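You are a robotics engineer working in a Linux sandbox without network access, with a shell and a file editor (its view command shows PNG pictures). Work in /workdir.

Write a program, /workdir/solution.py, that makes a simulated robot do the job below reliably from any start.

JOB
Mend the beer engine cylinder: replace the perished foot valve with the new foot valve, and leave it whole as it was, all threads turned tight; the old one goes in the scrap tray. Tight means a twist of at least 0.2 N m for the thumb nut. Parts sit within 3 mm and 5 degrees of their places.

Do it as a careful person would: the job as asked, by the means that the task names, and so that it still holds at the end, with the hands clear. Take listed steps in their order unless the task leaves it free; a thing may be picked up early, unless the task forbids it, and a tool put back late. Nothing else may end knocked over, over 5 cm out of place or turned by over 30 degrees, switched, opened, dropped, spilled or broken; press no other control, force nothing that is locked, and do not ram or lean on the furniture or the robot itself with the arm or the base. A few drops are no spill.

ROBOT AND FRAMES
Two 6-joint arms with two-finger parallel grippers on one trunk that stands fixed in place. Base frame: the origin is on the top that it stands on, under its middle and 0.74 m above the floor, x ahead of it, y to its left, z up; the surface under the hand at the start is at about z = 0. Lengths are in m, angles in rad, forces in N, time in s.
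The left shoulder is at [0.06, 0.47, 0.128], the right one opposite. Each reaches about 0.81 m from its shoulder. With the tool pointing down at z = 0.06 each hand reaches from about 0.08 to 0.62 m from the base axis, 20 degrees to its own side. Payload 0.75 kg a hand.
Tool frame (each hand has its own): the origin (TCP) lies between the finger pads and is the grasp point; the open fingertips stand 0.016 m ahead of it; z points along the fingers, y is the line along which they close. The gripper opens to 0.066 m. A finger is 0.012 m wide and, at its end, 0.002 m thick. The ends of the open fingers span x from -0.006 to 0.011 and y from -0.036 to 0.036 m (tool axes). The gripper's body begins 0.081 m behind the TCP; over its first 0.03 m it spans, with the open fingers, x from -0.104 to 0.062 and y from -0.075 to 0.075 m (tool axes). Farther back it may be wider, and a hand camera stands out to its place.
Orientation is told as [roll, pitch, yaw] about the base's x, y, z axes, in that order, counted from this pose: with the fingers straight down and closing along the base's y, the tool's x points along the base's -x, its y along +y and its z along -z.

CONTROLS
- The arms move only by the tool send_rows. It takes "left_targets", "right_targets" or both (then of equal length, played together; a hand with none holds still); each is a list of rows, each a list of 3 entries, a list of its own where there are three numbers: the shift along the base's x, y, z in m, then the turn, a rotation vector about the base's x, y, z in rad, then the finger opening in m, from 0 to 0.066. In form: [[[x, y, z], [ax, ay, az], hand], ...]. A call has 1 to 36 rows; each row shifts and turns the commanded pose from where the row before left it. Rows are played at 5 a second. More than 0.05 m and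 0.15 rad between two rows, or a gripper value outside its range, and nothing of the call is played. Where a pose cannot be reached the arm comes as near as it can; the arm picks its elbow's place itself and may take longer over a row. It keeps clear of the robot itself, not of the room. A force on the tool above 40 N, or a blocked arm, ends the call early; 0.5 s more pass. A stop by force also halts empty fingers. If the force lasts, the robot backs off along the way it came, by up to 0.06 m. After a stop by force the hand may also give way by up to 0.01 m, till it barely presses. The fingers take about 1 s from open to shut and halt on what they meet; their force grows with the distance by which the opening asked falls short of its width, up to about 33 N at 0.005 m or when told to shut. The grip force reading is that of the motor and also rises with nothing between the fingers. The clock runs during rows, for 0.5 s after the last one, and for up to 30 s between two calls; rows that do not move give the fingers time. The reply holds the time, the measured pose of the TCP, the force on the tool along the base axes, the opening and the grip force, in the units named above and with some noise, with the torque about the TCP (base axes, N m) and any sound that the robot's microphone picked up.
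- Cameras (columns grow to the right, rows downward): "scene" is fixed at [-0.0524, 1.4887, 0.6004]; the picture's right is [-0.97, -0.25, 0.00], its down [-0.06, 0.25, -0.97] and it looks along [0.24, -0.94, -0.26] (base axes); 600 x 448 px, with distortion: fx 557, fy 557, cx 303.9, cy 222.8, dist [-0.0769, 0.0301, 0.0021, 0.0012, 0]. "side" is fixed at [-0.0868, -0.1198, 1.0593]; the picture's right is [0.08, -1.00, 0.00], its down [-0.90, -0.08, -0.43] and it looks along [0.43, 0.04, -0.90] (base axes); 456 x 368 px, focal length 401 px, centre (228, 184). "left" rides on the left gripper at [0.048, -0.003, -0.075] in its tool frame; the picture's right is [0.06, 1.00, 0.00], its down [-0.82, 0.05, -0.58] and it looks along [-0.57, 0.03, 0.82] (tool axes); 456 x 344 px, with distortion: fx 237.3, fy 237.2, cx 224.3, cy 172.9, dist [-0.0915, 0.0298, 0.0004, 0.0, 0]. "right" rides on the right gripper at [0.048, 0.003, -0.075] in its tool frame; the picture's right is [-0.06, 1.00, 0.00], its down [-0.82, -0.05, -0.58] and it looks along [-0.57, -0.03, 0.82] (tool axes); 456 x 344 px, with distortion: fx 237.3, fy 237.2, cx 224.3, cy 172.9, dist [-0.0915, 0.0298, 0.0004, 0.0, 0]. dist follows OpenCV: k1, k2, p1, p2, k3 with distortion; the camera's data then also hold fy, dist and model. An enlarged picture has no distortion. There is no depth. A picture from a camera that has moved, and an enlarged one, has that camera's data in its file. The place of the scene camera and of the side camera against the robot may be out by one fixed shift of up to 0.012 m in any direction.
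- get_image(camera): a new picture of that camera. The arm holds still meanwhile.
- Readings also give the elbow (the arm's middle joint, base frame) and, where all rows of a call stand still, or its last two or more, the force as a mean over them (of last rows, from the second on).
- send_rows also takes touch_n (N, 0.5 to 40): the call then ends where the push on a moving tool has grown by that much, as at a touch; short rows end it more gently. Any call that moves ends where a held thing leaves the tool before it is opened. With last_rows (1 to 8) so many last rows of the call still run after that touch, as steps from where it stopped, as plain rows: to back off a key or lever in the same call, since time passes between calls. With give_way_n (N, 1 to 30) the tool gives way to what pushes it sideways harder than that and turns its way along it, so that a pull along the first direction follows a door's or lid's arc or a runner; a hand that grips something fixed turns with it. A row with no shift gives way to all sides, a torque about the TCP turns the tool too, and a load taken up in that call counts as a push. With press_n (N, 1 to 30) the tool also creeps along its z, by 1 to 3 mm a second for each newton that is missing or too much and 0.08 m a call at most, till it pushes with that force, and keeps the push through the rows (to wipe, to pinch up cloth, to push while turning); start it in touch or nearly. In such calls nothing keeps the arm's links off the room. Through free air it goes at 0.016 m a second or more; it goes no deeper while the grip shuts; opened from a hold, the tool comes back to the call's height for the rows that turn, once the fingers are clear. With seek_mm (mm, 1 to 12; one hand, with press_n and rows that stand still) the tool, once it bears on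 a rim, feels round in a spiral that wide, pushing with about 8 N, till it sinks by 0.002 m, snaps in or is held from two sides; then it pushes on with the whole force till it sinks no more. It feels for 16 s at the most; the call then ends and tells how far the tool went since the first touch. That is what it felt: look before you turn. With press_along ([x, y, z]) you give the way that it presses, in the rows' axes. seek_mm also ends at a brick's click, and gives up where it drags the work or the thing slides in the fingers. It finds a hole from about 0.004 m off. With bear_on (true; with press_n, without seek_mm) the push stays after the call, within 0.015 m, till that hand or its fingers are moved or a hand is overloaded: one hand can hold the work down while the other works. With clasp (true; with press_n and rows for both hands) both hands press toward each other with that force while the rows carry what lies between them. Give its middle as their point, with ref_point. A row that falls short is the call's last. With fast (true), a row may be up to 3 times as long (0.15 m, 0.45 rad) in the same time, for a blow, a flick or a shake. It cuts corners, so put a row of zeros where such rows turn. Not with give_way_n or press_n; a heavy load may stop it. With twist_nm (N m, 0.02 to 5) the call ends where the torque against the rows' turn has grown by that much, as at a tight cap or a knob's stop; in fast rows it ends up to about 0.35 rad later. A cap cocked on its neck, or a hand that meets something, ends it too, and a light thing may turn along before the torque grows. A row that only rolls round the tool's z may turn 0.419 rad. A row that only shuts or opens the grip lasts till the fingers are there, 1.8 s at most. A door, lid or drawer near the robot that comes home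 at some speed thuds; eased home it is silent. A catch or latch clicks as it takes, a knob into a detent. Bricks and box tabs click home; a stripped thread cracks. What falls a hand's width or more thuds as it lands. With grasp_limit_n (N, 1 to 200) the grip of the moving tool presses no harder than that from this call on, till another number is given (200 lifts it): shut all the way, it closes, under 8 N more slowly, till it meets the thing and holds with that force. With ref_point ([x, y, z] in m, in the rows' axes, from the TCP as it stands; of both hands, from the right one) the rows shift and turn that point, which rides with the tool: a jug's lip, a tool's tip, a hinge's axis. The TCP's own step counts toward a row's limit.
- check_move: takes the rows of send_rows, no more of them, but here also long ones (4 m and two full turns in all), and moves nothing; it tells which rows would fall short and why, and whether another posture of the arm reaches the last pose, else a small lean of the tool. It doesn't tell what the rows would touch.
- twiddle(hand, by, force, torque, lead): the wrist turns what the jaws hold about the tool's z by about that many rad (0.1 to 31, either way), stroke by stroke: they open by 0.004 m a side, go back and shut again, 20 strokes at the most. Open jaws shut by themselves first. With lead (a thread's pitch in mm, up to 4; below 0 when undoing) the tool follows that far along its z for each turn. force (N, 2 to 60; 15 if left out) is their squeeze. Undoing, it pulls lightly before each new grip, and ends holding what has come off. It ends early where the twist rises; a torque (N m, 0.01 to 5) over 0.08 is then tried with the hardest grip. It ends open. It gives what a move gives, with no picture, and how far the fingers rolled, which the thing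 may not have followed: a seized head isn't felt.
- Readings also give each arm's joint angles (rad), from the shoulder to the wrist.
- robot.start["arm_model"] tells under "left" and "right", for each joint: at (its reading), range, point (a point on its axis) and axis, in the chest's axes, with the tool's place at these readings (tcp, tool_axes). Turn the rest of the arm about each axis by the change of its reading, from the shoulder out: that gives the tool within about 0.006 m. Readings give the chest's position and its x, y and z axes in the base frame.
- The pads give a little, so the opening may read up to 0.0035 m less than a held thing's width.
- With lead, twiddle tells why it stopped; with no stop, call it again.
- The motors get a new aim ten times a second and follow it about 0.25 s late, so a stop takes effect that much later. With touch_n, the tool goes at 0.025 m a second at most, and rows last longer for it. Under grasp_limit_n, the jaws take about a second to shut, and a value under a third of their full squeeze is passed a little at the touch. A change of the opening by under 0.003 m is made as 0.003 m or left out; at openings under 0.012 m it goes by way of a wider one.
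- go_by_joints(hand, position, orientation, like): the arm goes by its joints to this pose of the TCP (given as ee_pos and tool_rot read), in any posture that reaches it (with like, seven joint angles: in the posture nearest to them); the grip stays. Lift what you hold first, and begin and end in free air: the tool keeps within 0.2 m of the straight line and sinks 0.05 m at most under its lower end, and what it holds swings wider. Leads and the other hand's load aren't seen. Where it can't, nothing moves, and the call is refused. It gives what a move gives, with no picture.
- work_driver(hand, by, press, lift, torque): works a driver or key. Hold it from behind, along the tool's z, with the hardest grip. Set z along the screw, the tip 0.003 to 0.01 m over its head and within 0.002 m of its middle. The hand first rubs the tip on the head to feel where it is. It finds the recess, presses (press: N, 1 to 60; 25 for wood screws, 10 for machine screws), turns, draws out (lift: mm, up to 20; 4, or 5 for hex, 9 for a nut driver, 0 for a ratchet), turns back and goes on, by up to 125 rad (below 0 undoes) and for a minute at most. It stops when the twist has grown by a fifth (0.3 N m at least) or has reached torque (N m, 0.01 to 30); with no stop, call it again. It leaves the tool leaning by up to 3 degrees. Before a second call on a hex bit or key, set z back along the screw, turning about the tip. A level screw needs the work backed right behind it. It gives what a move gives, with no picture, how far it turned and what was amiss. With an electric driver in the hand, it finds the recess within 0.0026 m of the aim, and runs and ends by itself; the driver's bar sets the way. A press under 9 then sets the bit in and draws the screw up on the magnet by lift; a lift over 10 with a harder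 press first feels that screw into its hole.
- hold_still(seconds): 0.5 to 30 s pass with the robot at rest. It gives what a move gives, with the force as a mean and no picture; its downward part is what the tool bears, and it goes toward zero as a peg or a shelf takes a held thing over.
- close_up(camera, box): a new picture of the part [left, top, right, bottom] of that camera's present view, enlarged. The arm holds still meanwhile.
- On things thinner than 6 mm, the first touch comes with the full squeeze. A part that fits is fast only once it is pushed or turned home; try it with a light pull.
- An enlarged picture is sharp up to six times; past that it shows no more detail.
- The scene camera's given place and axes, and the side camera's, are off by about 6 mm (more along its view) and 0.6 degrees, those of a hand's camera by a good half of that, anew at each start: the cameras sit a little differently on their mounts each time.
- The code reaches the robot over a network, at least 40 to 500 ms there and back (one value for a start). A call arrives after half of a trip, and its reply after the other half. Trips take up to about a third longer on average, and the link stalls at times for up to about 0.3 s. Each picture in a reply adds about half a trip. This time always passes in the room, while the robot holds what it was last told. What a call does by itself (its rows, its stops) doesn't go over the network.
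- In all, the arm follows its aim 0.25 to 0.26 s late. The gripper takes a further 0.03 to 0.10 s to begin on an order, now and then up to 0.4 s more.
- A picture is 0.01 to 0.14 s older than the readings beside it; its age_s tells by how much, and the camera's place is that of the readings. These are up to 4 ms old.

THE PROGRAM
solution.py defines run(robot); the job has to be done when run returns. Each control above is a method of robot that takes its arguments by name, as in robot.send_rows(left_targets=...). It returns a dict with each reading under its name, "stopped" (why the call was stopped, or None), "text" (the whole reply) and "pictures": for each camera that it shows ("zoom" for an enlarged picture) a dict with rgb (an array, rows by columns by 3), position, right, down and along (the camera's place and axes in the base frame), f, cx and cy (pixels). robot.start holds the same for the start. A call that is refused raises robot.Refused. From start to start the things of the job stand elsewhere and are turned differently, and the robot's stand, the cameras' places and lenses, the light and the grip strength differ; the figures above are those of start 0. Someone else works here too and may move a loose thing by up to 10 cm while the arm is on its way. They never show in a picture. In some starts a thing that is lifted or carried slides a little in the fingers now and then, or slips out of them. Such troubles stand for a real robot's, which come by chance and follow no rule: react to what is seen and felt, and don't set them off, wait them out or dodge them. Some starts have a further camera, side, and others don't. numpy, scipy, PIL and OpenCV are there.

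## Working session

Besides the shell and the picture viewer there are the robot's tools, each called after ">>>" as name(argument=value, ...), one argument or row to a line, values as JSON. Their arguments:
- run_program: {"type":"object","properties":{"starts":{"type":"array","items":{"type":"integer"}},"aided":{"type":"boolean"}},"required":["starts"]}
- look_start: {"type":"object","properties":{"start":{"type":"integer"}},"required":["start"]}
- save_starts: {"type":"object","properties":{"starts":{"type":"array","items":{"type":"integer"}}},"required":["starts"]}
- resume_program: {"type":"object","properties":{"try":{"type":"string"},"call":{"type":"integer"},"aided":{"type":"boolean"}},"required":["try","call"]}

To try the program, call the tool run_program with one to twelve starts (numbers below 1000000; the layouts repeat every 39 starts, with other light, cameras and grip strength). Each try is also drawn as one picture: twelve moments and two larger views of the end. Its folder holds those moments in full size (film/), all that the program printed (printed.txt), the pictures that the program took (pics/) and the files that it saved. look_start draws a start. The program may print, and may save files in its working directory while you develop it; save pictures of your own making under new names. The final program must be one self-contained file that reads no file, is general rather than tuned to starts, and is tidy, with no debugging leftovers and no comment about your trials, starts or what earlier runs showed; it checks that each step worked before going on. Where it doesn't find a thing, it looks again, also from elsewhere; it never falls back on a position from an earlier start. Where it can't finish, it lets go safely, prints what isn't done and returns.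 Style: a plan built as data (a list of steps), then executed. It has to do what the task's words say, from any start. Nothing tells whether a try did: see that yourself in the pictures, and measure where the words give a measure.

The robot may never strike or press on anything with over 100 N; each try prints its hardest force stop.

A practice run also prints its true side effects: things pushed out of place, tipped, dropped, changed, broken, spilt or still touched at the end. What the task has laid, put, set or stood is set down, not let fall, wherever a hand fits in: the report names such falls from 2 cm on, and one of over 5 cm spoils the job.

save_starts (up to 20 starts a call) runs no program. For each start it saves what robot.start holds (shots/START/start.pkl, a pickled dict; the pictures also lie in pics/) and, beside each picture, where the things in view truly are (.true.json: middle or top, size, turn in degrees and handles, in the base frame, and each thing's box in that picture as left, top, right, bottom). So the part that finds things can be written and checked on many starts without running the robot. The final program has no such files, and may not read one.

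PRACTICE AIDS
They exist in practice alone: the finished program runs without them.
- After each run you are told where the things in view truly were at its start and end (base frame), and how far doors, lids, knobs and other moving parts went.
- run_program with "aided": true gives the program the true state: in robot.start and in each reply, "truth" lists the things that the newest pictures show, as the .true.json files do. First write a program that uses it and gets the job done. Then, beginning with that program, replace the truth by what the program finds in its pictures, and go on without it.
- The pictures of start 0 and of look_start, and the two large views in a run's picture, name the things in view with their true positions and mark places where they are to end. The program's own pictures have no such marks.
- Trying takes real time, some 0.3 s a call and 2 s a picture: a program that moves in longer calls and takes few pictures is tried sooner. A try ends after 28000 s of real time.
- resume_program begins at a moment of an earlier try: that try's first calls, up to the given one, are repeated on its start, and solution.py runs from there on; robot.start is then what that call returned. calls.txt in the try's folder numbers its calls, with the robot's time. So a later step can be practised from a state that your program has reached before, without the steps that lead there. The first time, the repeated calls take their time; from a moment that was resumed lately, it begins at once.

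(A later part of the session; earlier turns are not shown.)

```bash
cd /workdir && wc -l src/*.py tmp/dev.py && cat tmp/mk.sh tmp/lib.sh tmp/final.sh && cat src/a_geom.py src/b_view.py
```

```text
  256 src/a_geom.py
  200 src/b_view.py
  142 src/c_parts.py
  329 src/d_arm.py
   88 src/e_bench.py
  112 src/f_hand.py
  161 src/g_sight.py
  280 src/h_work.py
   48 src/i_plan.py
   69 tmp/dev.py
 1685 total
# dev build: sh tmp/mk.sh 'python lines appended'
( cat src/*.py | grep -v '#F$'; cat tmp/dev.py; echo "$1"; [ -n "$2" ] && cat $2 ) > solution.py; python3 -m py_compile solution.py
( cat src/*.py | grep -v '#F$'; cat tmp/dev.py; echo "import sys; sys.path.insert(0,'/workdir/tmp'); LOG[0]=sys.stdout; DEV['pics']=False; from mont import mont"; cat $1 ) > tmp/_lib$$.py; f=tmp/_lib$$.py; shift; python3 $f "$@"; rm $f
cat src/*.py | grep -v '#D$' | sed 's/  #F$//' > solution.py; python3 -m py_compile solution.py
"""Replaces the foot valve of a beer engine cylinder, with the left arm and the camera on its hand."""

from dataclasses import dataclass
from functools import cached_property, lru_cache

import cv2
import numpy as np
from scipy.spatial import ConvexHull
from scipy.spatial.transform import Rotation


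class Trouble(Exception):
    """A step did not work."""


# ---------------------------------------------------------------- poses

UP = np.array([0.0, 0.0, 1.0])
TOOL_DOWN = np.diag([-1.0, 1.0, -1.0])
DEG = np.pi / 180


def rot(vector):
    return Rotation.from_rotvec(vector).as_matrix()


def rotvec(matrix):
    return Rotation.from_matrix(matrix[:3, :3]).as_rotvec()


def pose(place=(0, 0, 0), axes=None):
    out = np.eye(4)
    out[:3, 3] = place
    if axes is not None:
        out[:3, :3] = axes
    return out


def inv(T):
    return pose(-T[:3, :3].T @ T[:3, 3], T[:3, :3].T)


def apply(T, points):
    return np.asarray(points) @ T[:3, :3].T + T[:3, 3]


def unit(v):
    return v / np.maximum(np.linalg.norm(v, axis=-1, keepdims=True), 1e-12)


def wrap(angle):
    return (angle + np.pi) % (2 * np.pi) - np.pi


def standing(x, y, z=0.0, yaw=0.0):
    return pose((x, y, z), rot(UP * yaw))


def spin(angle):
    return standing(0, 0, 0, angle)


def pitched(angle):
    return pose(axes=rot((0, angle, 0)))


def raised(T, height):
    return pose(UP * height) @ T


def yaw_of(T):
    return np.arctan2(T[1, 0], T[0, 0])


def tilt_of(T):
    return np.arccos(np.clip(T[2, 2], -1, 1))


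def nudged(T, step):
    """T shifted by step[:3] and turned by step[3:], both in its own axes."""
    return T @ pose(step[:3], rot(step[3:]))


def step_between(A, B):
    """The shift and turn in A's axes that take A to B."""
    D = inv(A) @ B
    return np.r_[D[:3, 3], rotvec(D)]


def gap_between(A, B):
    """The shift and turn in the outer axes that take A to B."""
    return np.r_[B[:3, 3] - A[:3, 3], rotvec(B[:3, :3] @ A[:3, :3].T)]


def adjoint(T):
    """Maps a small step in T's own axes to one in the outer axes."""
    R = T[:3, :3]
    return np.block([[R, np.cross(T[:3, 3], R.T).T], [np.zeros((3, 3)), R]])


def doubt(T, frame, shifts, turns):
    """The covariance, in T's axes, of shifts along and turns about the axes of another frame."""
    A = adjoint(inv(T) @ frame)
    return A @ np.diag(np.r_[shifts, turns] ** 2) @ A.T


def tool_axes(yaw, lean=(0.0, 0.0)):
    return rot((lean[0], lean[1], 0.0)) @ rot(UP * yaw) @ TOOL_DOWN


def tool_angles(T):
    """The yaw and lean for which tool_axes gives T's axes."""
    across = np.cross(-UP, T[:3, 2])
    lean = unit(across) * np.arctan2(np.linalg.norm(across), -T[2, 2])
    return yaw_of(rot(-lean) @ T[:3, :3] @ TOOL_DOWN), lean[:2]


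def between(A, B, turn, shares):
    """Tool poses on the straight way from A to B; of the ways to turn, the one nearest to turn is taken."""
    (yaw0, lean0), (yaw1, lean1) = tool_angles(A), tool_angles(B)
    turn += wrap(yaw1 - yaw0 - turn)
    return [pose(A[:3, 3] + (B[:3, 3] - A[:3, 3]) * s, tool_axes(yaw0 + turn * s, lean0 + (lean1 - lean0) * s))
            for s in shares]


# ---------------------------------------------------------------- solids


def spaced(a, b, gap):
    return np.linspace(a, b, int(np.linalg.norm(np.subtract(b, a)) / gap) + 2)


def segment(a, b, gap):
    n = max(2, int(np.linalg.norm(b - a) / gap))
    return a + (b - a) * ((np.arange(n) + 0.5) / n)[:, None], np.tile(unit(b - a), (n, 1))


class Round:
    """A cylinder along z; drawn names what shows as edges: top, bottom, sides, and the bore's inner rim."""

    def __init__(self, radius, z0, z1, drawn="tbs", bore=0.0, at=(0.0, 0.0)):
        self.radius, self.z0, self.z1, self.bore = radius, z0, z1, bore
        self.at, self.drawn = np.array(at, float), drawn

    def ring(self, r, z, gap):
        a = np.linspace(0, 2 * np.pi, max(16, int(2 * np.pi * r / gap)), endpoint=False)
        c, s = np.cos(a), np.sin(a)
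        return np.c_[self.at[0] + r * c, self.at[1] + r * s, 0 * a + z], np.c_[-s, c, 0 * a]

    def skin(self, gap):
        rings = [(self.radius, z) for z in spaced(self.z0, self.z1, gap)]
        rings += [(r, z) for r in spaced(self.bore, self.radius, gap) for z in (self.z0, self.z1)]
        return np.vstack([self.ring(r, z, gap)[0] for r, z in rings])

    def edges(self, eye, gap):
        rims = {"t": (self.radius, self.z1), "b": (self.radius, self.z0), "i": (self.bore, self.z1)}
        out = [self.ring(r, z, gap) for key, (r, z) in rims.items() if key in self.drawn]
        to_eye = eye[:2] - self.at
        if "s" in self.drawn and np.hypot(*to_eye) > 1.3 * self.radius:
            for side in (-1, 1):
                a = np.arctan2(to_eye[1], to_eye[0]) + side * np.arccos(self.radius / np.hypot(*to_eye))
                foot = self.at + self.radius * np.array([np.cos(a), np.sin(a)])
                out.append(segment(np.r_[foot, self.z0], np.r_[foot, self.z1], gap))
        return out

    def within(self, radius, start, ray):
        o, d = start[:, :2] - self.at, ray[:, :2]
        a = np.maximum((d * d).sum(1), 1e-14)
        b = (o * d).sum(1) / a
        root = np.sqrt(np.maximum(b * b - ((o * o).sum(1) - radius ** 2) / a, 0))
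        return -b - root, -b + root

    def blocks(self, start, ray, inset):
        dz = np.where(np.abs(ray[:, 2]) < 1e-9, 1e-9, ray[:, 2])
        ta, tb = (self.z0 + inset - start[:, 2]) / dz, (self.z1 - inset - start[:, 2]) / dz
        lo, hi = self.within(self.radius - inset, start, ray)
        lo = np.maximum(np.maximum(lo, np.minimum(ta, tb)), 0)
        hi = np.minimum(np.minimum(hi, np.maximum(ta, tb)), 1)
        hit = hi > lo + 1e-9
        if self.bore:
            a, b = self.within(self.bore + inset, start, ray)
            hit &= (a > lo) | (b < hi)
        return hit


class Convex:
    """The convex hull of some corners; lines are the pairs of corners that show as edges."""

    def __init__(self, corners, lines=()):
        self.corners, self.lines = np.array(corners, float), lines
        hull = ConvexHull(self.corners)
        self.faces, self.planes = hull.simplices, np.unique(hull.equations.round(7), axis=0)

    def skin(self, gap):
        return np.vstack([spaced(p, q, gap) for a, b, c in self.corners[self.faces]
                          for p, q in spaced([a, a], [b, c], gap)])

    def edges(self, eye, gap):
        return [segment(self.corners[a], self.corners[b], gap) for a, b in self.lines]

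    def blocks(self, start, ray, inset):
        height = start @ self.planes[:, :3].T + self.planes[:, 3] + inset
        rate = ray @ self.planes[:, :3].T
        rate = np.where(np.abs(rate) < 1e-12, 1e-12, rate)
        t = -height / rate
        return np.where(rate > 0, t, 1).min(1).clip(None, 1) > np.where(rate < 0, t, 0).max(1).clip(0, None)


class Placed:
    """A solid at a pose."""

    def __init__(self, solid, T):
        self.solid, self.T, self.back = solid, T, inv(T)

    def skin(self, gap):
        return apply(self.T, self.solid.skin(gap))

    def edges(self, eye, gap):
        return [(apply(self.T, points), tangents @ self.T[:3, :3].T)
                for points, tangents in self.solid.edges(apply(self.back, eye), gap)]

    def blocks(self, start, ray, inset):
        return self.solid.blocks(apply(self.back, start), ray @ self.T[:3, :3], inset)


def block(half_x, half_y, z0, z1, drawn="tbs", at=(0.0, 0.0)):
    corners = [(at[0] + sx * half_x, at[1] + sy * half_y, z)
               for z in (z0, z1) for sx, sy in ((1, 1), (-1, 1), (-1, -1), (1, -1))]
    lines = {"b": [(i, (i + 1) % 4) for i in range(4)], "t": [(4 + i, 4 + (i + 1) % 4) for i in range(4)],
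             "s": [(i, i + 4) for i in range(4)]}
    return Convex(corners, [line for key in drawn for line in lines[key]])


def hole(radius, z, at=(0.0, 0.0)):
    return Round(radius, z - 0.0001, z, "t", at=at)


def skin(solids, gap):
    """Points all over some solids, about gap apart."""
    points = np.vstack([solid.skin(gap) for solid in solids])
    points = points[np.argsort(-np.linalg.norm(points - points.mean(0), axis=1))]
    return points[np.unique(np.round(points / (0.7 * gap)), axis=0, return_index=True)[1]]


def hidden(points, eye, bodies, inset=0.00012):
    """Which points lie behind one of the bodies, each a list of solids with its pose."""
    out = np.zeros(len(points), bool)
    for solids, T in bodies:
        back = inv(T)
        start = apply(back, points)
        ray = apply(back, eye) - start
        for solid in solids:
            out |= solid.blocks(start, ray, inset)
    return out


# ---------------------------------------------------------------- pictures


class View:
    """A picture with its lens; places are given in the camera's own axes."""

    def __init__(self, picture):
        self.rgb = np.asarray(picture["rgb"])
        self.height, self.width = self.rgb.shape[:2]
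        self.f = np.array([picture["f"], picture.get("fy", picture["f"])], float)
        self.centre = np.array([picture["cx"], picture["cy"]], float)
        self.dist = np.array(picture.get("dist", np.zeros(5)), float)
        axes = np.array([picture["right"], picture["down"], picture["along"]]).T
        self.told = pose(picture["position"], Rotation.from_matrix(axes).as_matrix())
        self.slopes = {}

    def project(self, points):
        points = np.atleast_2d(points)
        xy = points[..., :2] / np.maximum(points[..., 2:], 1e-3)
        if self.dist.any():
            k1, k2, p1, p2, k3 = self.dist
            x, y = np.clip(xy[..., 0], -3, 3), np.clip(xy[..., 1], -3, 3)
            r = np.minimum(x * x + y * y, 2.5)
            gain = 1 + r * (k1 + r * (k2 + r * k3))
            xy = np.stack([x * gain + 2 * p1 * x * y + p2 * (r + 2 * x * x),
                           y * gain + p1 * (r + 2 * y * y) + 2 * p2 * x * y], -1)
        return xy * self.f + self.centre - 0.5

    def rays(self, pixels):
        xy = (np.atleast_2d(pixels) + 0.5 - self.centre) / self.f
        if self.dist.any():
            xy = cv2.undistortPoints(xy.reshape(-1, 1, 2).astype(float), np.eye(3), self.dist).reshape(-1, 2)
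        return unit(np.c_[xy, np.ones(len(xy))])

    def inside(self, pixels, margin=1):
        return ((pixels >= margin) & (pixels <= (self.width - 1 - margin, self.height - 1 - margin))).all(-1)

    @cached_property
    def tint(self):
        """Each pixel's red and blue against its green, as logarithms, which light and shade leave much the same."""
        level = np.log(cv2.GaussianBlur(self.rgb.astype(np.float32), (0, 0), 1.0) + 6)
        return level[..., ::2] - level[..., 1:2]

    def slope(self, blur):
        """The change of each colour along the columns and the rows, against its brightness nearby."""
        if blur not in self.slopes:
            smooth = cv2.GaussianBlur(self.rgb.astype(np.float32), (0, 0), blur)
            size = 2 * int(2 + 2 * blur) + 1
            level = cv2.blur(cv2.dilate(smooth, np.ones((size, size))), (5, 5)) + 14
            self.slopes[blur] = np.dstack([cv2.Sobel(smooth, cv2.CV_32F, dx, 1 - dx) / level * (blur / 6)
                                           for dx in (1, 0)])
        return self.slopes[blur]

    def contrast(self, pixels, normals, blur):
        """How strong an edge runs through each pixel, across its normal; edges that run otherwise count less."""
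        gx, gy = (sample(self.slope(blur)[..., k:k + 3], pixels) for k in (0, 3))
        nx, ny = normals[..., 0, None], normals[..., 1, None]
        across, along = ((gx * nx + gy * ny) ** 2).sum(-1), ((gy * nx - gx * ny) ** 2).sum(-1)
        return np.sqrt(across) * (across / (across + along + 1e-12)) ** 2

    def likeness(self, wood, tint):
        """How much each pixel has this tint over the wood's; with no tint, how little it looks like bare wood."""
        if tint is not None:
            return np.exp(-((self.tint - wood - tint) ** 2).sum(-1) / (0.33 * np.hypot(*tint)) ** 2).astype(np.float32)
        odd = np.maximum(np.linalg.norm(self.tint - wood, axis=-1) / 0.17, np.linalg.norm(self.slope(1.0), axis=-1) / 0.06)
        return (odd ** 4 / (1 + odd ** 4)).astype(np.float32)

    def covered(self, bodies):
        """Which pixels show one of the bodies."""
        u, v = np.meshgrid(np.arange(1, self.width, 3), np.arange(1, self.height, 3))
        mask = hidden(self.rays(np.c_[u.ravel(), v.ravel()]), np.zeros(3), bodies, -0.002).reshape(u.shape)
        return cv2.resize(mask.astype(np.float32), (self.width, self.height)) > 0


def sample(image, pixels):
    """An image's values at any array of pixels; zero outside it."""
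    count, depth = pixels.size // 2, image.shape[2:]
    values = cv2.remap(image, np.resize(pixels.astype(np.float32), (count // 512 + 1, 512, 2)), None, cv2.INTER_LINEAR)
    return values.reshape(-1, *depth)[:count].reshape(*pixels.shape[:-1], *depth)


def outline(view, solids, T, others=(), gap_px=4.0):
    """The edge points of a thing at T that the camera can see, with their tangents, in the thing's axes."""
    eye = inv(T)[:3, 3]
    gap = gap_px * max(np.linalg.norm(eye), 0.05) / view.f[0]
    pieces = [piece for solid in solids for piece in solid.edges(eye, gap)]
    points, tangents = (np.vstack([piece[k] for piece in pieces]) for k in (0, 1))
    seen = apply(T, points)
    keep = (seen[:, 2] > 0.02) & view.inside(view.project(seen))
    keep &= np.linalg.norm(np.cross(unit(points - eye), tangents), axis=1) > np.arange(len(points)) * 0.618 % 1
    points, tangents, seen = points[keep], tangents[keep], seen[keep]
    keep = ~hidden(seen, np.zeros(3), [(solids, T), *others])
    return points[keep], tangents[keep]


def drawn(view, points, tangents, T):
    """Where edge points lie in the picture, and their normals there."""
    pixels = view.project(apply(T, points))
    along = unit(view.project(apply(T, points + 1e-4 * tangents)) - pixels)
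    return pixels, along[:, ::-1] * (1, -1)


def leverage(view, points, normals, T):
    """Pixels that each edge point moves along its normal for a small step of the thing."""
    moves = np.array([np.broadcast_to(e, points.shape) for e in np.eye(3)] + [np.cross(e, points) for e in np.eye(3)])
    change = view.project(apply(T, points + 1e-5 * moves)) - view.project(apply(T, points))
    return (change * normals).sum(-1).T / 1e-5


def nearest_edges(view, pixels, normals, reach, blur):
    """For each point, how far along its normal the likeliest edge lies and how clear that edge is (0 to 1)."""
    offsets = np.arange(-reach - 1, reach + 1.01, 0.5)
    profile = view.contrast(pixels[:, None] + offsets[None, :, None] * normals[:, None], normals[:, None], blur)
    mid = profile[:, 1:-1]
    peak = (mid > profile[:, :-2]) & (mid >= profile[:, 2:])
    clear = mid ** 2 / (mid ** 2 + 0.035 ** 2)
    merit = peak * clear * mid ** 0.3 * np.exp(-0.5 * (offsets[1:-1] / (0.6 * reach)) ** 2)
    rows, best = np.arange(len(pixels)), merit.argmax(1)
    a, b, c = (profile[rows, best + k] for k in range(3))
    shift = offsets[best + 1] + 0.25 * (a - c) / np.minimum(a - 2 * b + c, -1e-9)
    found = merit[rows, best] > 0
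    return np.where(found, shift, 0), clear[rows, best] * found


@dataclass
class Fit:
    """A thing's pose in the camera's axes, what the picture tells of it, and the share of its edges that were met."""

    T: np.ndarray
    info: np.ndarray
    share: float = 0.0
    count: int = 0


def refine(view, solids, T, prior, spread, others, reaches):
    """Pull a thing's edges onto the picture's; prior and its covariance spread hold what the picture leaves open."""
    stiff = np.linalg.inv(spread)
    for reach in reaches:
        points, tangents = outline(view, solids, T, others)
        if len(points) < 12:
            return Fit(T, np.zeros((6, 6)))
        pixels, normals = drawn(view, points, tangents, T)
        shift, clear = nearest_edges(view, pixels, normals, reach, 1.3 if reach > 3 else 0.8)
        J = leverage(view, points, normals, T)
        off, step = step_between(T, prior), np.zeros(6)
        worth = min(1.0, 60 / len(points)) / 0.5 ** 2
        for width in (reach * 0.7, reach * 0.45, reach * 0.33, reach * 0.33):
            weight = clear * worth / (1 + ((shift - J @ step) / width) ** 2) ** 2
            info = J.T @ (J * weight[:, None])
            step = np.linalg.solve(info + stiff, J.T @ (weight * shift) + stiff @ off)
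        T = nudged(T, step)
    return Fit(T, info, float((clear * np.exp(-0.5 * ((shift - J @ step) / 0.8) ** 2)).mean()), len(points))


def slide(view, T, pixels, normals, reach, keep):
    """The best few turns of the camera, by up to reach pixels, that lay a thing's edges on the picture's."""
    grid = np.arange(-np.ceil(reach / 2), np.ceil(reach / 2) + 1) * 2
    shifts = np.stack(np.meshgrid(grid, grid), -1).reshape(-1, 2)
    strength = view.contrast(pixels[:, None] + shifts[None], normals[:, None], 2.0 if reach > 12 else 1.3)
    score = (strength ** 2 / (strength ** 2 + 0.05 ** 2)).mean(0).reshape(len(grid), -1).astype(np.float32)
    tops = np.flatnonzero(score >= cv2.dilate(score, np.ones((5, 5))))
    middle = pixels.mean(0)
    return [pose(axes=rot(np.cross(view.rays(middle)[0], view.rays(middle + shifts[k])[0]))) @ T
            for k in tops[np.argsort(-score.ravel()[tops])][:keep]]


def locate(view, solids, T, spread, others=(), keep=3):
    """Fit a thing that is expected at T, within the covariance spread."""
    points, tangents = outline(view, solids, T, others, 7.0)
    if len(points) < 8:
        return Fit(T, np.zeros((6, 6)))
    pixels, normals = drawn(view, points, tangents, T)
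    J = leverage(view, points, normals, T)
    leeway = np.sqrt(np.einsum("ij,jk,ik->i", J, spread, J).max())
    starts = [T] + (slide(view, T, pixels, normals, min(3 * leeway + 2, 70), keep) if leeway > 1.5 else [])
    reaches = (10, 8, 6, 4, 3, 2, 1.5) if leeway > 8 else (6, 4, 3, 2, 1.5, 1.5)
    fits = [refine(view, solids, start, T, spread, others, reaches) for start in starts]
    stiff = np.linalg.inv(spread)
    return max(fits, key=lambda fit: fit.share - 0.003 * step_between(T, fit.T) @ stiff @ step_between(T, fit.T))


def likely_poses(view, camera, mask, kind, places, keep):
    """The few places and ways of resting for which a thing's marks best cover a patch of the mask."""
    size = kind.radius * view.f[0] / np.linalg.norm(camera[:3, 3] - places.mean(0))
    merit = cv2.GaussianBlur(mask, (0, 0), 1.5) - 0.6 * cv2.GaussianBlur(mask, (0, 0), size)
    near = cv2.dilate(merit, np.ones((int(size) + 3,) * 2))
    back = inv(camera)
    places = places[sample(near, view.project(apply(back, places + UP * kind.marks[:, 2].mean()))) > 0.15]
    if not len(places):
        return []
    scores = np.array([sample(merit, view.project(apply(back, places[:, None] + apply(rest, kind.marks)))).mean(1)
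                       for rest in kind.rests])
    best, out = scores.max(0), []
    while len(out) < keep and best.max() > 0.06:
        k = best.argmax()
        out.append(pose(places[k]) @ kind.rests[scores[:, k].argmax()])
        best[np.linalg.norm(places - places[k], axis=1) < kind.radius] = 0
    return out
```

```bash
cd /workdir && cat src/c_parts.py src/d_arm.py
```

```text
# ---------------------------------------------------------------- the things, each in its own axes with z from its foot

OPEN, TIP_Z = 0.066, 0.016
ROD_Y, ROD_TOP, PITCH = 0.05, 0.177, 0.001
BLUE, RED, PAPER, BRASS = (-0.46, 0.83), (0.75, 0.15), (-0.15, 0.23), (0.05, -0.8)
ALL_ROUND = tuple(range(0, 360, 15))


@dataclass(eq=False)
class Kind:
    """What a thing looks like: its solids, its tint over the wood's and where, and how it may lie (in degrees)."""

    solids: list
    tint: tuple = None
    tinted: list = None
    yaws: tuple = (0,)
    tilts: tuple = (0,)
    share: float = 0.42

    @cached_property
    def skin(self):
        return skin(self.solids, 0.003)

    @cached_property
    def middle(self):
        return (self.skin.min(0) + self.skin.max(0)) / 2

    @cached_property
    def radius(self):
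        return np.hypot(*(self.skin - self.middle)[:, :2].T).max()

    @cached_property
    def marks(self):
        points = skin(self.tinted or self.solids, self.radius / 5)
        return points[::len(points) // 60 + 1]

    def resting(self, tilt, yaw):
        """The pose in which it touches the bench with its middle over the origin."""
        T = spin(yaw) @ pitched(tilt)
        return pose(-np.r_[apply(T, self.middle)[:2], apply(T, self.skin)[:, 2].min()]) @ T

    @cached_property
    def rests(self):
        return [self.resting(tilt * DEG, yaw * DEG) for tilt in self.tilts
                for yaw in (ALL_ROUND[::2] if tilt % 180 else self.yaws)]


@dataclass(eq=False)
class Part(Kind):
    """A loose part of the cylinder.

    The fingertips take it tip above its foot, where it is width wide, with the tool at this yaw and lean. It goes
    onto its seat at one of seat_spins; gates gives the heights of its foot at which it meets a close fit, and with what.
    """

    tip: float = 0.0
    width: float = 0.0
    yaw: float = -90
    lean: float = 0.0
    spins: tuple = ALL_ROUND
    seat_spins: tuple = (0, 180)
    gates: dict = None

    @property
    def opening(self):
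        return min(self.width + 0.018, OPEN)

    @cached_property
    def hold(self):
        """Its pose in the tool's axes when it is gripped."""
        tool = pose(UP * self.tip, tool_axes(self.yaw * DEG)) @ pitched(-self.lean * DEG)
        return inv(tool @ pose((-0.002, 0, -TIP_Z)))


BASE = Kind([block(0.0447, 0.0778, 0, 0.008, "tb"), block(0.034, 0.063, 0.008, 0.034),
             Round(0.0329, 0.034, 0.0382, "t", bore=0.029), block(0.022, 0.008, 0.012, 0.03, "", (0.056, 0))]
            + [Round(0.003, 0.034, ROD_TOP - 0.001, "s", at=(0, y)) for y in (-ROD_Y, ROD_Y)]
            + [hole(0.0038, 0.0083, (x, y)) for x in (-0.0373, 0.0373) for y in (-0.0702, 0.0702)])
VALVE = dict(solids=[Round(0.0035, 0, 0.016, "bs"), Round(0.014, 0.016, 0.021), Round(0.0065, 0.021, 0.033),
                     Round(0.0055, 0.033, 0.034, "t")],
             tinted=[Round(0.014, 0.016, 0.021, bore=0.007)], tilts=(0, 57, 90, 122, 180),
             tip=0.024, width=0.013, yaw=-49, lean=4.5, seat_spins=(0, -82, 98, 180), gates={0.034: "base"})
CAGE = Part([Round(0.028, 0, 0.0058, "tb"), Round(0.0242, 0.0058, 0.0107, "tb"), Round(0.0196, 0.0107, 0.0246, "ts"),
             Round(0.018, 0.0246, 0.026, "")],
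            tip=0.016, width=0.039, yaw=-49, lean=4.5, seat_spins=(0, -82, 98, 180), gates={0.052: "base", 0.038: "base"})
BARREL = Part([Round(0.028, 0, 0.115, "tbsi", bore=0.025)], share=0.33, tip=0.096, width=0.056, gates={0.045: "cage"})
PISTON = Part([Round(0.0245, 0, 0.0076), Round(0.0245, 0.0076, 0.0164, "ts"), Round(0.0245, 0.0164, 0.0227, "ts"),
               Round(0.005, 0.0227, 0.1507, "s"), Round(0.0036, 0.1507, 0.152, "t")],
              tip=0.122, width=0.01, gates={0.155: "barrel"})
COVER = Part([Round(0.024, 0, 0.006, ""), block(0.029, 0.063, 0.006, 0.016),
              Round(0.0126, 0.016, 0.032, "tsi", bore=0.0058)]
             + [hole(0.0038, 0.016, (0, y)) for y in (-ROD_Y, ROD_Y)]
             + [Round(0.0047, 0.016, 0.02, "t", at=(x, 0)) for x in (-0.0206, 0.0206)],
             yaws=ALL_ROUND[:12], tip=0.007, width=0.058, spins=(0, 180), gates={0.212: "piston", 0.171: "base", 0.155: "base"})
NUT = Part([Round(0.0074, 0, 0.004, "bs"), Round(0.0125, 0.004, 0.014, "tbsi", bore=0.0036)],
           tip=0.004, width=0.024, gates={ROD_TOP: "base"})

KINDS = {
    "base": BASE, "old valve": Part(**VALVE), "new valve": Part(tint=BLUE, **VALVE), "cage": CAGE, "barrel": BARREL,
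    "piston": PISTON, "cover": COVER, "left nut": NUT, "right nut": NUT,
    "tray": Kind([block(0.055, 0.04, 0, 0.004, "b")]
                 + [block(0.0015, 0.04, 0, 0.026, "t", (x, 0)) for x in (-0.0535, 0.0535)]
                 + [block(0.055, 0.0015, 0, 0.026, "t", (0, y)) for y in (-0.0385, 0.0385)],
                 RED, yaws=ALL_ROUND[:12], share=0.3),
    "rack": Kind([block(0.02, 0.05, 0, 0.024)] + [hole(0.0043, 0.024, (0, y)) for y in (-0.025, 0.025)],
                 yaws=ALL_ROUND[:12]),
    "leaflet": Kind([Convex([(x, y, z) for y in (-0.21, 0.21) for x, z in ((-0.0965, 0), (0.075, 0.265), (0.0965, 0))],
                            [(0, 3), (0, 1), (3, 4), (1, 4)])],
                    PAPER, yaws=range(-12, 13, 3), share=0.35),
    "arm's foot": Kind([Round(0.115, 0, 0.025), Round(0.07, 0.025, 0.1)]),
    "mast": Kind([Round(0.055, 0, 0.07), Round(0.025, 0.07, 0.6)]),
}
SEATS = {
    "old valve": standing(0, 0, 0.018), "new valve": standing(0, 0, 0.018), "cage": standing(0, 0, 0.034),
    "barrel": standing(0, 0, 0.04), "piston": standing(0, 0, 0.06), "cover": standing(0, 0, 0.149),
    "left nut": standing(0, ROD_Y, 0.165), "right nut": standing(0, -ROD_Y, 0.165),
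}
OUTSIDE = ["barrel", "piston", "cover", "left nut", "right nut"]
CYLINDER = Kind(BASE.solids + [Placed(solid, SEATS[name]) for name in OUTSIDE for solid in KINDS[name].solids], BRASS,
                [Round(0.011, 0.175, 0.179, at=(0, y)) for y in (-ROD_Y, 0, ROD_Y)], yaws=range(-90, 90, 10))


def fingers(opening, margin=0.0):
    """Both fingers in the tool's axes; with a margin, a cover for all of them up to the gripper's body."""
    corners = np.array([(x, y, TIP_Z) for y in (-0.0001, 0.0016) for x in (0.0088, -0.0013)]
                       + [(x, y, -0.041) for y in (0.0053, 0.0267) for x in (0.0202, -0.0203)])
    if margin:
        corners = np.vstack([corners, [(x, y, z) for x in (-0.026, 0.024) for y in (0.005, 0.03) for z in (-0.05, -0.07)]])
        corners = corners + margin * np.c_[np.sign(corners[:, 0]), np.tile([-1, -1, 1, 1], 4), np.ones(16)]
    return [Convex((corners + (0, opening / 2, 0)) * (1, side, 1), [(0, 1), (0, 2), (1, 5), (2, 6)]) for side in (-1, 1)]


@lru_cache
def hand_points(opening):
    """Points all over the fingers, the gripper's body and its cameras, in the tool's axes."""
    plate = [(x, side * y, z) for x, y in ((0.015, 0.076), (-0.0235, 0.076), (-0.0362, 0.015), (0.02, 0.012))
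             for side in (-1, 1) for z in (-0.081, -0.11)]
    return skin(fingers(opening, 0.0005) + [
        Convex(plate), block(0.037, 0.024, -0.15, -0.1, at=(-0.067, 0)),
        block(0.02, 0.016, -0.1, -0.06, at=(0.044, 0)), Round(0.036, -0.225, -0.1)], 0.006)


# ---------------------------------------------------------------- the arm

JOINTS = [0, 1, 3, 4, 5, 6]


class Chain:
    """The arm's joints as the readings have them."""

    def __init__(self, model, chest):
        self.at = np.array(model["at"])[JOINTS]
        self.axes = unit(np.array(model["axis"])[JOINTS])
        self.points = np.array(model["point"])[JOINTS] + chest
        self.limits = np.array(model["range"])[JOINTS]
        self.tool = pose(np.array(model["tcp"]) + chest, Rotation.from_matrix(np.array(model["tool_axes"]).T).as_matrix())
        self.span = np.linalg.norm(np.diff(self.points[[1, 2, 4]], axis=0), axis=1).sum()
        self.wrist = apply(inv(self.tool), self.points[4])

    def frames(self, q):
        """Each joint's axis, a point on it, and the tool's pose."""
        T, axes, points = np.eye(4), [], []
        for axis, point, R in zip(self.axes, self.points, rot(self.axes * (q - self.at)[:, None])):
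            axes.append(T[:3, :3] @ axis)
            points.append(apply(T, point))
            T = T @ pose(point - R @ point, R)
        return np.array(axes), np.array(points), T @ self.tool

    def jacobian(self, q):
        axes, points, tool = self.frames(q)
        return np.vstack([np.cross(axes, tool[:3, 3] - points).T, axes.T])

    def solve(self, goal):
        """Joint angles for a tool pose with the elbow up, or None where they don't reach it with room to spare."""
        away = apply(goal, self.wrist) - self.points[1]
        if np.linalg.norm(away) > self.span - 0.008:
            return None
        heading = np.arctan2(away[1], away[0])
        q = np.array([heading * self.axes[0, 2], 0, 1.5, 0, 1.6, wrap(tool_angles(goal)[0] - heading) * self.axes[5, 2]])
        for _ in range(25):
            miss = gap_between(self.frames(q)[2], goal)
            if np.abs(miss).max() < 1e-4:
                q[5] = wrap(q[5])
                return q if (q > self.limits[:, 0] + 0.04).all() and (q < self.limits[:, 1] - 0.04).all() else None
            J = self.jacobian(q)
            q = q + np.clip(np.linalg.solve(J.T @ J + 1e-5 * np.eye(6), J.T @ miss), -0.4, 0.4)
        return None


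class Calibration:
    """What lies between the readings and the truth, fitted to the hand camera's sights of the base and the fingers.

    Its numbers: 6 joint offsets, 4 joints' give under weight, the arm's stand (3), the tool on the wrist (5),
    the camera on the tool (6), and the cylinder's base on the bench (3).
    """

    MEAN = np.r_[np.zeros(6), np.array([0.0, 0.1, 0.9, 0.3]) * DEG, np.zeros(17)]
    SPREAD = np.r_[0.02, 0.015, 0.015, 0.05, 0.03, 0.05, np.array([0.1, 0.2, 0.3, 0.3]) * DEG, 0.001, 0.003, 0.003,
                   0.0007, 0.0007, 0.001, 0.003, 0.003, [0.004] * 3, [0.006] * 3, 0.025, 0.025, 0.12]
    MOUNT, BENCH = slice(18, 24), slice(24, 27)

    def __init__(self, chain):
        self.chain, self.x = chain, self.MEAN.copy()
        self.cov = np.diag(self.SPREAD ** 2)
        self.guess = np.eye(4)
        self.sights, self.finger_sights = [], []

    @property
    def base(self):
        x, y, yaw = self.x[self.BENCH]
        return self.guess @ standing(x, y, 0, yaw)

    @property
    def mount(self):
        return nudged(np.eye(4), self.x[self.MOUNT])

    def levers(self, q):
        """The first 18 numbers' ways of moving the tool, as twists in the robot's axes."""
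        axes, points, tool = self.chain.frames(q)
        weights = [(1, 0.8, (points[1] + points[2]) / 2), (2, 0.6, (points[2] + points[4]) / 2),
                   (4, 0.4, (points[4] + points[5]) / 2), (5, 0.5, apply(tool, (-0.008, 0, -0.1)))]
        torque = [sum(np.cross(at - points[j], -9.81 * mass * UP) @ axes[j] for link, mass, at in weights if link >= j)
                  for j in range(1, 5)]
        turns = np.vstack([np.cross(points, axes).T, axes.T])
        return np.hstack([turns, turns[:, 1:5] * torque, adjoint(pose(points[1]))[:, 2:5], adjoint(tool)[:, :5]])

    def to_bench(self, levers):
        """The motion that takes a read pose to the true one, in the axes of the cylinder's base."""
        x, E = self.x, inv(self.base)
        stages = [levers[:, 10:13] @ x[10:13]]
        stages += [levers[:, j] * x[j] + (levers[:, 5 + j] * x[5 + j] if 1 <= j <= 4 else 0) for j in range(6)]
        for twist in stages + [levers[:, 13:18] @ x[13:18]]:
            shift, turn = twist[:3], twist[3:]
            E = E @ pose(shift + np.cross(turn, shift) / 2 + np.cross(turn, np.cross(turn, shift)) / 6, rot(turn))
        return E

    def camera(self, told, levers):
        return self.to_bench(levers) @ told @ self.mount

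    def expect(self, told, levers):
        """The base in the camera's axes, and how the numbers move it."""
        T = inv(self.camera(told, levers))
        return T, np.hstack([-adjoint(inv(self.base)) @ levers, -adjoint(inv(T)), np.eye(6)[:, [0, 1, 5]]])

    @staticmethod
    def wobble(T, size=1.0):
        """The covariance of what the numbers can't describe, for a thing at T in the camera's axes."""
        return doubt(T, pose((0, 0, 0.05)), [0.0004 * size] * 3, [0.002 * size] * 3)

    def solve(self):
        for _ in range(2):
            H = np.diag(self.SPREAD ** -2.0)
            g = H @ (self.MEAN - self.x)
            for k, (told, levers, fit) in enumerate(self.sights):
                T, J = self.expect(told, levers)
                newest = k == len(self.sights) - 1
                info = np.linalg.solve(np.eye(6) + fit.info @ self.wobble(T, 0.25 if newest else 1.0), fit.info)
                miss = step_between(T, fit.T)
                if not newest and k > 1:
                    info = info / (1 + miss @ info @ miss / 40)
                H += J.T @ info @ J
                g += J.T @ info @ miss
            for nominal, fit in self.finger_sights:
                T = inv(nominal @ self.mount)
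                J = -adjoint(inv(T))
                H[self.MOUNT, self.MOUNT] += J.T @ fit.info @ J
                g[self.MOUNT] += J.T @ fit.info @ step_between(T, fit.T)
            self.cov = np.linalg.inv(H)
            self.x = self.x + self.cov @ g


class Arm:
    """The left arm, moved and measured in true poses on the bench."""

    def __init__(self, robot):
        self.robot, self.reply = robot, robot.start
        self.chain = Chain(robot.start["arm_model"]["left"], np.array(robot.start["chest position"]))
        self.cal = Calibration(self.chain)
        self.asked, self.aim = OPEN, -UP
        self.play = np.array([0.006, 0.008, 0.008, 0.0025, 0.0025, 0.004])
        self.lag, self.way = np.zeros(6), np.zeros(6)

    @property
    def q(self):
        return np.array(self.reply["left_joint angles"])[JOINTS]

    @property
    def read(self):
        return pose(self.reply["left_ee_pos"], Rotation.from_euler("xyz", self.reply["left_tool_rot"]).as_matrix() @ TOOL_DOWN)

    @property
    def to_bench(self):
        return self.cal.to_bench(self.cal.levers(self.q))

    @property
    def tool(self):
        return self.to_bench @ self.read

    @property
    def waist(self):
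        return apply(inv(self.cal.base), self.chain.points[0]) * (1, 1, 0)

    @property
    def opening(self):
        return self.reply["left_opening"]

    def heading(self, place):
        away = place - self.waist
        return np.arctan2(away[1], away[0])

    def call(self, control, **arguments):
        try:
            self.reply = getattr(self.robot, control)(**arguments)
        except self.robot.Refused as refusal:
            raise Trouble(f"a move was refused ({refusal})")
        return self.reply["stopped"]

    def rows(self, steps, **options):
        """Play rows of shift and turn. A stop is a trouble unless one was asked for; returns whether that came."""
        for first in range(0, len(steps), 36):
            some = steps[first:first + 36]
            stopped = self.call("send_rows", left_targets=[[s[:3].tolist(), s[3:].tolist(), self.asked] for s in some], **options)
            if stopped:
                log("   STOP", stopped)  #D
                if "now the measured" in stopped:
                    self.aim = self.read[:3, 2]
                if "twist_nm" in options and "twist" in stopped:
                    return True
                raise Trouble(f"the arm was stopped ({stopped})")
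            for step in some:
                self.aim = rot(step[3:]) @ self.aim
        return False

    def grip(self, opening):
        self.asked = float(opening)
        self.rows([np.zeros(6)] * 2)

    def reading_for(self, goal):
        """The pose and joint angles that are read when the tool is truly at goal; None where it can't be."""
        read = inv(self.to_bench) @ goal
        for _ in range(2):
            q = self.chain.solve(read)
            if q is None:
                return None, None
            read = inv(self.cal.to_bench(self.cal.levers(q))) @ goal
        return read, q

    def turn_to(self, q):
        """About how far the tool's yaw changes on the way to these joint angles."""
        return sum((q[j] - self.q[j]) * self.chain.axes[j, 2] for j in (0, 5))

    def take_up(self, change):
        """What the joints' commands need beyond a change of their angles to get through their friction."""
        way = np.sign(change)
        moving = np.abs(change) > (0.0004, 0.0004, 0.0004, 0.001, 0.001, 0.002)
        return moving * way * np.maximum(self.play - way * self.lag, 0.0007)

    def note_lag(self, asked, moved):
        """Follow where each joint stands in its dead band, and learn the band's width from reversals."""
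        self.lag = self.lag + asked - moved
        for j in np.flatnonzero(np.abs(moved) > 0.0015):
            way = np.sign(moved[j])
            if way == -self.way[j] and abs(moved[j]) < 0.03:
                self.play[j] = np.clip(self.play[j] + 0.2 * (way * self.lag[j] - self.play[j]), 0.001, 0.016)
            self.way[j], self.lag[j] = way, way * self.play[j]
        self.lag = np.clip(self.lag, -2 * self.play, 2 * self.play)

    def go(self, goal, speed=0.15, arch=((0, 1), (0, 0)), touching=False):
        """One straight move; arch gives heights above that line at shares of its length."""
        start, turn = self.read, 0.0
        end = inv(self.to_bench) @ goal
        short = np.abs(gap_between(start, end) / (0.02, 0.02, 0.02, 0.1, 0.1, 0.1)).max() < 1
        if not short:
            end, q = self.reading_for(goal)
            if end is None:
                raise Trouble("the arm does not reach there")
            turn = self.turn_to(q)
        shares, heights = np.array(arch, float)
        rate = gap_between(*between(start, end, turn, (0.5, 0.51))) * 100
        legs = np.outer(np.diff(shares), rate) + np.outer(np.diff(heights), np.eye(6)[2])
        times = np.r_[0, np.cumsum(np.maximum(np.linalg.norm(legs[:, :3], axis=1) / (speed / 5),
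                                              np.linalg.norm(legs[:, 3:], axis=1) / 0.11) + 1e-9)]
        ticks = np.linspace(0, times[-1], int(np.ceil(times[-1])) + 1)
        path = [raised(T, height) for T, height in
                zip(between(start, end, turn, np.interp(ticks, times, shares)), np.interp(ticks, times, heights))]
        steps = [gap_between(a, b) for a, b in zip(path, path[1:])]
        J = self.chain.jacobian(self.q)
        change = np.linalg.solve(J, steps[0]) * len(steps)
        extra = self.take_up(change)
        self.rows([steps[0] + J @ extra] + steps[1:])
        if short and not touching:
            self.note_lag(change + extra, np.linalg.solve(J, gap_between(start, self.read)))
        else:
            last = change if short else np.linalg.solve(self.chain.jacobian(self.q), steps[-1]) * min(len(steps), 3)
            self.lag = np.clip(self.lag + last + extra * short, -self.play, self.play)
            self.way = np.where(np.abs(last) > 2 * self.play, np.sign(last), 0)

    def plumb(self, goal, speed=0.08):
        """Straight up or down to goal, in stages that each make up for the last one's drift."""
        height = self.tool[2, 3] - goal[2, 3]
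        for left in np.linspace(height, 0, int(abs(height) / 0.045) + 2)[1:]:
            self.go(raised(goal, left), speed)

    def trim(self, goal, point):
        """Bring a point that rides with the tool over its goal with the wrist alone, which has the least friction."""
        J, start, end = self.chain.jacobian(self.q), self.read, inv(self.to_bench) @ goal
        lever = np.vstack([(J[:3] + np.cross(J[3:].T, start[:3, :3] @ point).T)[:2], J[5]])
        miss = np.r_[(apply(end, point) - apply(start, point))[:2], gap_between(start, end)[5]]
        change = np.r_[0, 0, 0, np.linalg.solve(lever[:, 3:], miss)]
        asked = np.clip(change, -0.03, 0.03) + self.take_up(change)
        self.rows([J @ asked])
        self.note_lag(asked, np.linalg.solve(J, gap_between(start, self.read)))

    def settle(self, goal, within=0.0008, point=(0, 0, TIP_Z), speed=0.04):
        """Go to goal and correct until the point is over its place."""
        for attempt in range(8):
            miss, turn = apply(goal, point) - apply(self.tool, point), gap_between(self.tool, goal)[3:]
            if attempt < 4 and (np.hypot(*miss[:2]) > 0.002 or abs(miss[2]) > 0.0015 or np.hypot(*turn[:2]) > 0.9 * DEG):
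                self.go(goal, speed)
            elif np.hypot(*miss[:2]) > within or abs(turn[2]) > 0.002 + 12 * within:
                self.trim(goal, point)
            else:
                return

    def roll(self, angle, rise=0.0, rate=0.41, **options):
        """Turn the wrist alone; a positive angle turns clockwise, seen from above."""
        n = max(int(np.ceil(abs(angle) / rate)), 1)
        return self.rows([np.r_[UP * rise, self.aim * angle] / n] * n, **options)

    def take_aim(self):
        """Order the present pose outright, after which the commanded way of the tool's z is known."""
        read = self.read
        self.call("go_by_joints", hand="left", position=read[:3, 3].tolist(), like=np.insert(self.q, 2, 0.0).tolist(),
                  orientation=Rotation.from_matrix(read[:3, :3] @ TOOL_DOWN).as_euler("xyz").tolist())
        self.aim = read[:3, 2]


class Eye:
    """The left hand's camera."""

    def __init__(self, arm):
        self.arm = arm
        self.lens = View(arm.robot.start["pictures"]["left"])
        self.mounts = [inv(arm.read) @ self.lens.told]

    @property
    def nominal(self):
        return nudged(self.mounts[0], np.median([step_between(self.mounts[0], m) for m in self.mounts], 0))

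    @property
    def mount(self):
        return self.nominal @ self.arm.cal.mount

    def picture(self, points=None, margin=10):
        """A picture, enlarged to these points if there are any, with the camera's true pose."""
        arm = self.arm
        if points is None:
            view = View(arm.robot.get_image(camera="left")["pictures"]["left"])
        else:
            pixels = self.lens.project(apply(inv(arm.tool @ self.mount), points))
            size = np.array([self.lens.width, self.lens.height])
            lo, hi = np.clip(pixels.min(0) - margin, 0, size), np.clip(pixels.max(0) + margin, 0, size)
            half = size / 2 * np.clip(((hi - lo) / size).max(), 1 / 5, 1)
            middle = np.clip((lo + hi) / 2, half, size - half)
            box = [int(round(v)) for v in (*(middle - half), *(middle + half))]
            view = View(arm.robot.close_up(camera="left", box=box)["pictures"]["zoom"])
        if len(self.mounts) < 15:
            self.mounts.append(inv(arm.read) @ view.told)
        return view, arm.cal.camera(view.told, arm.cal.levers(arm.q))
```

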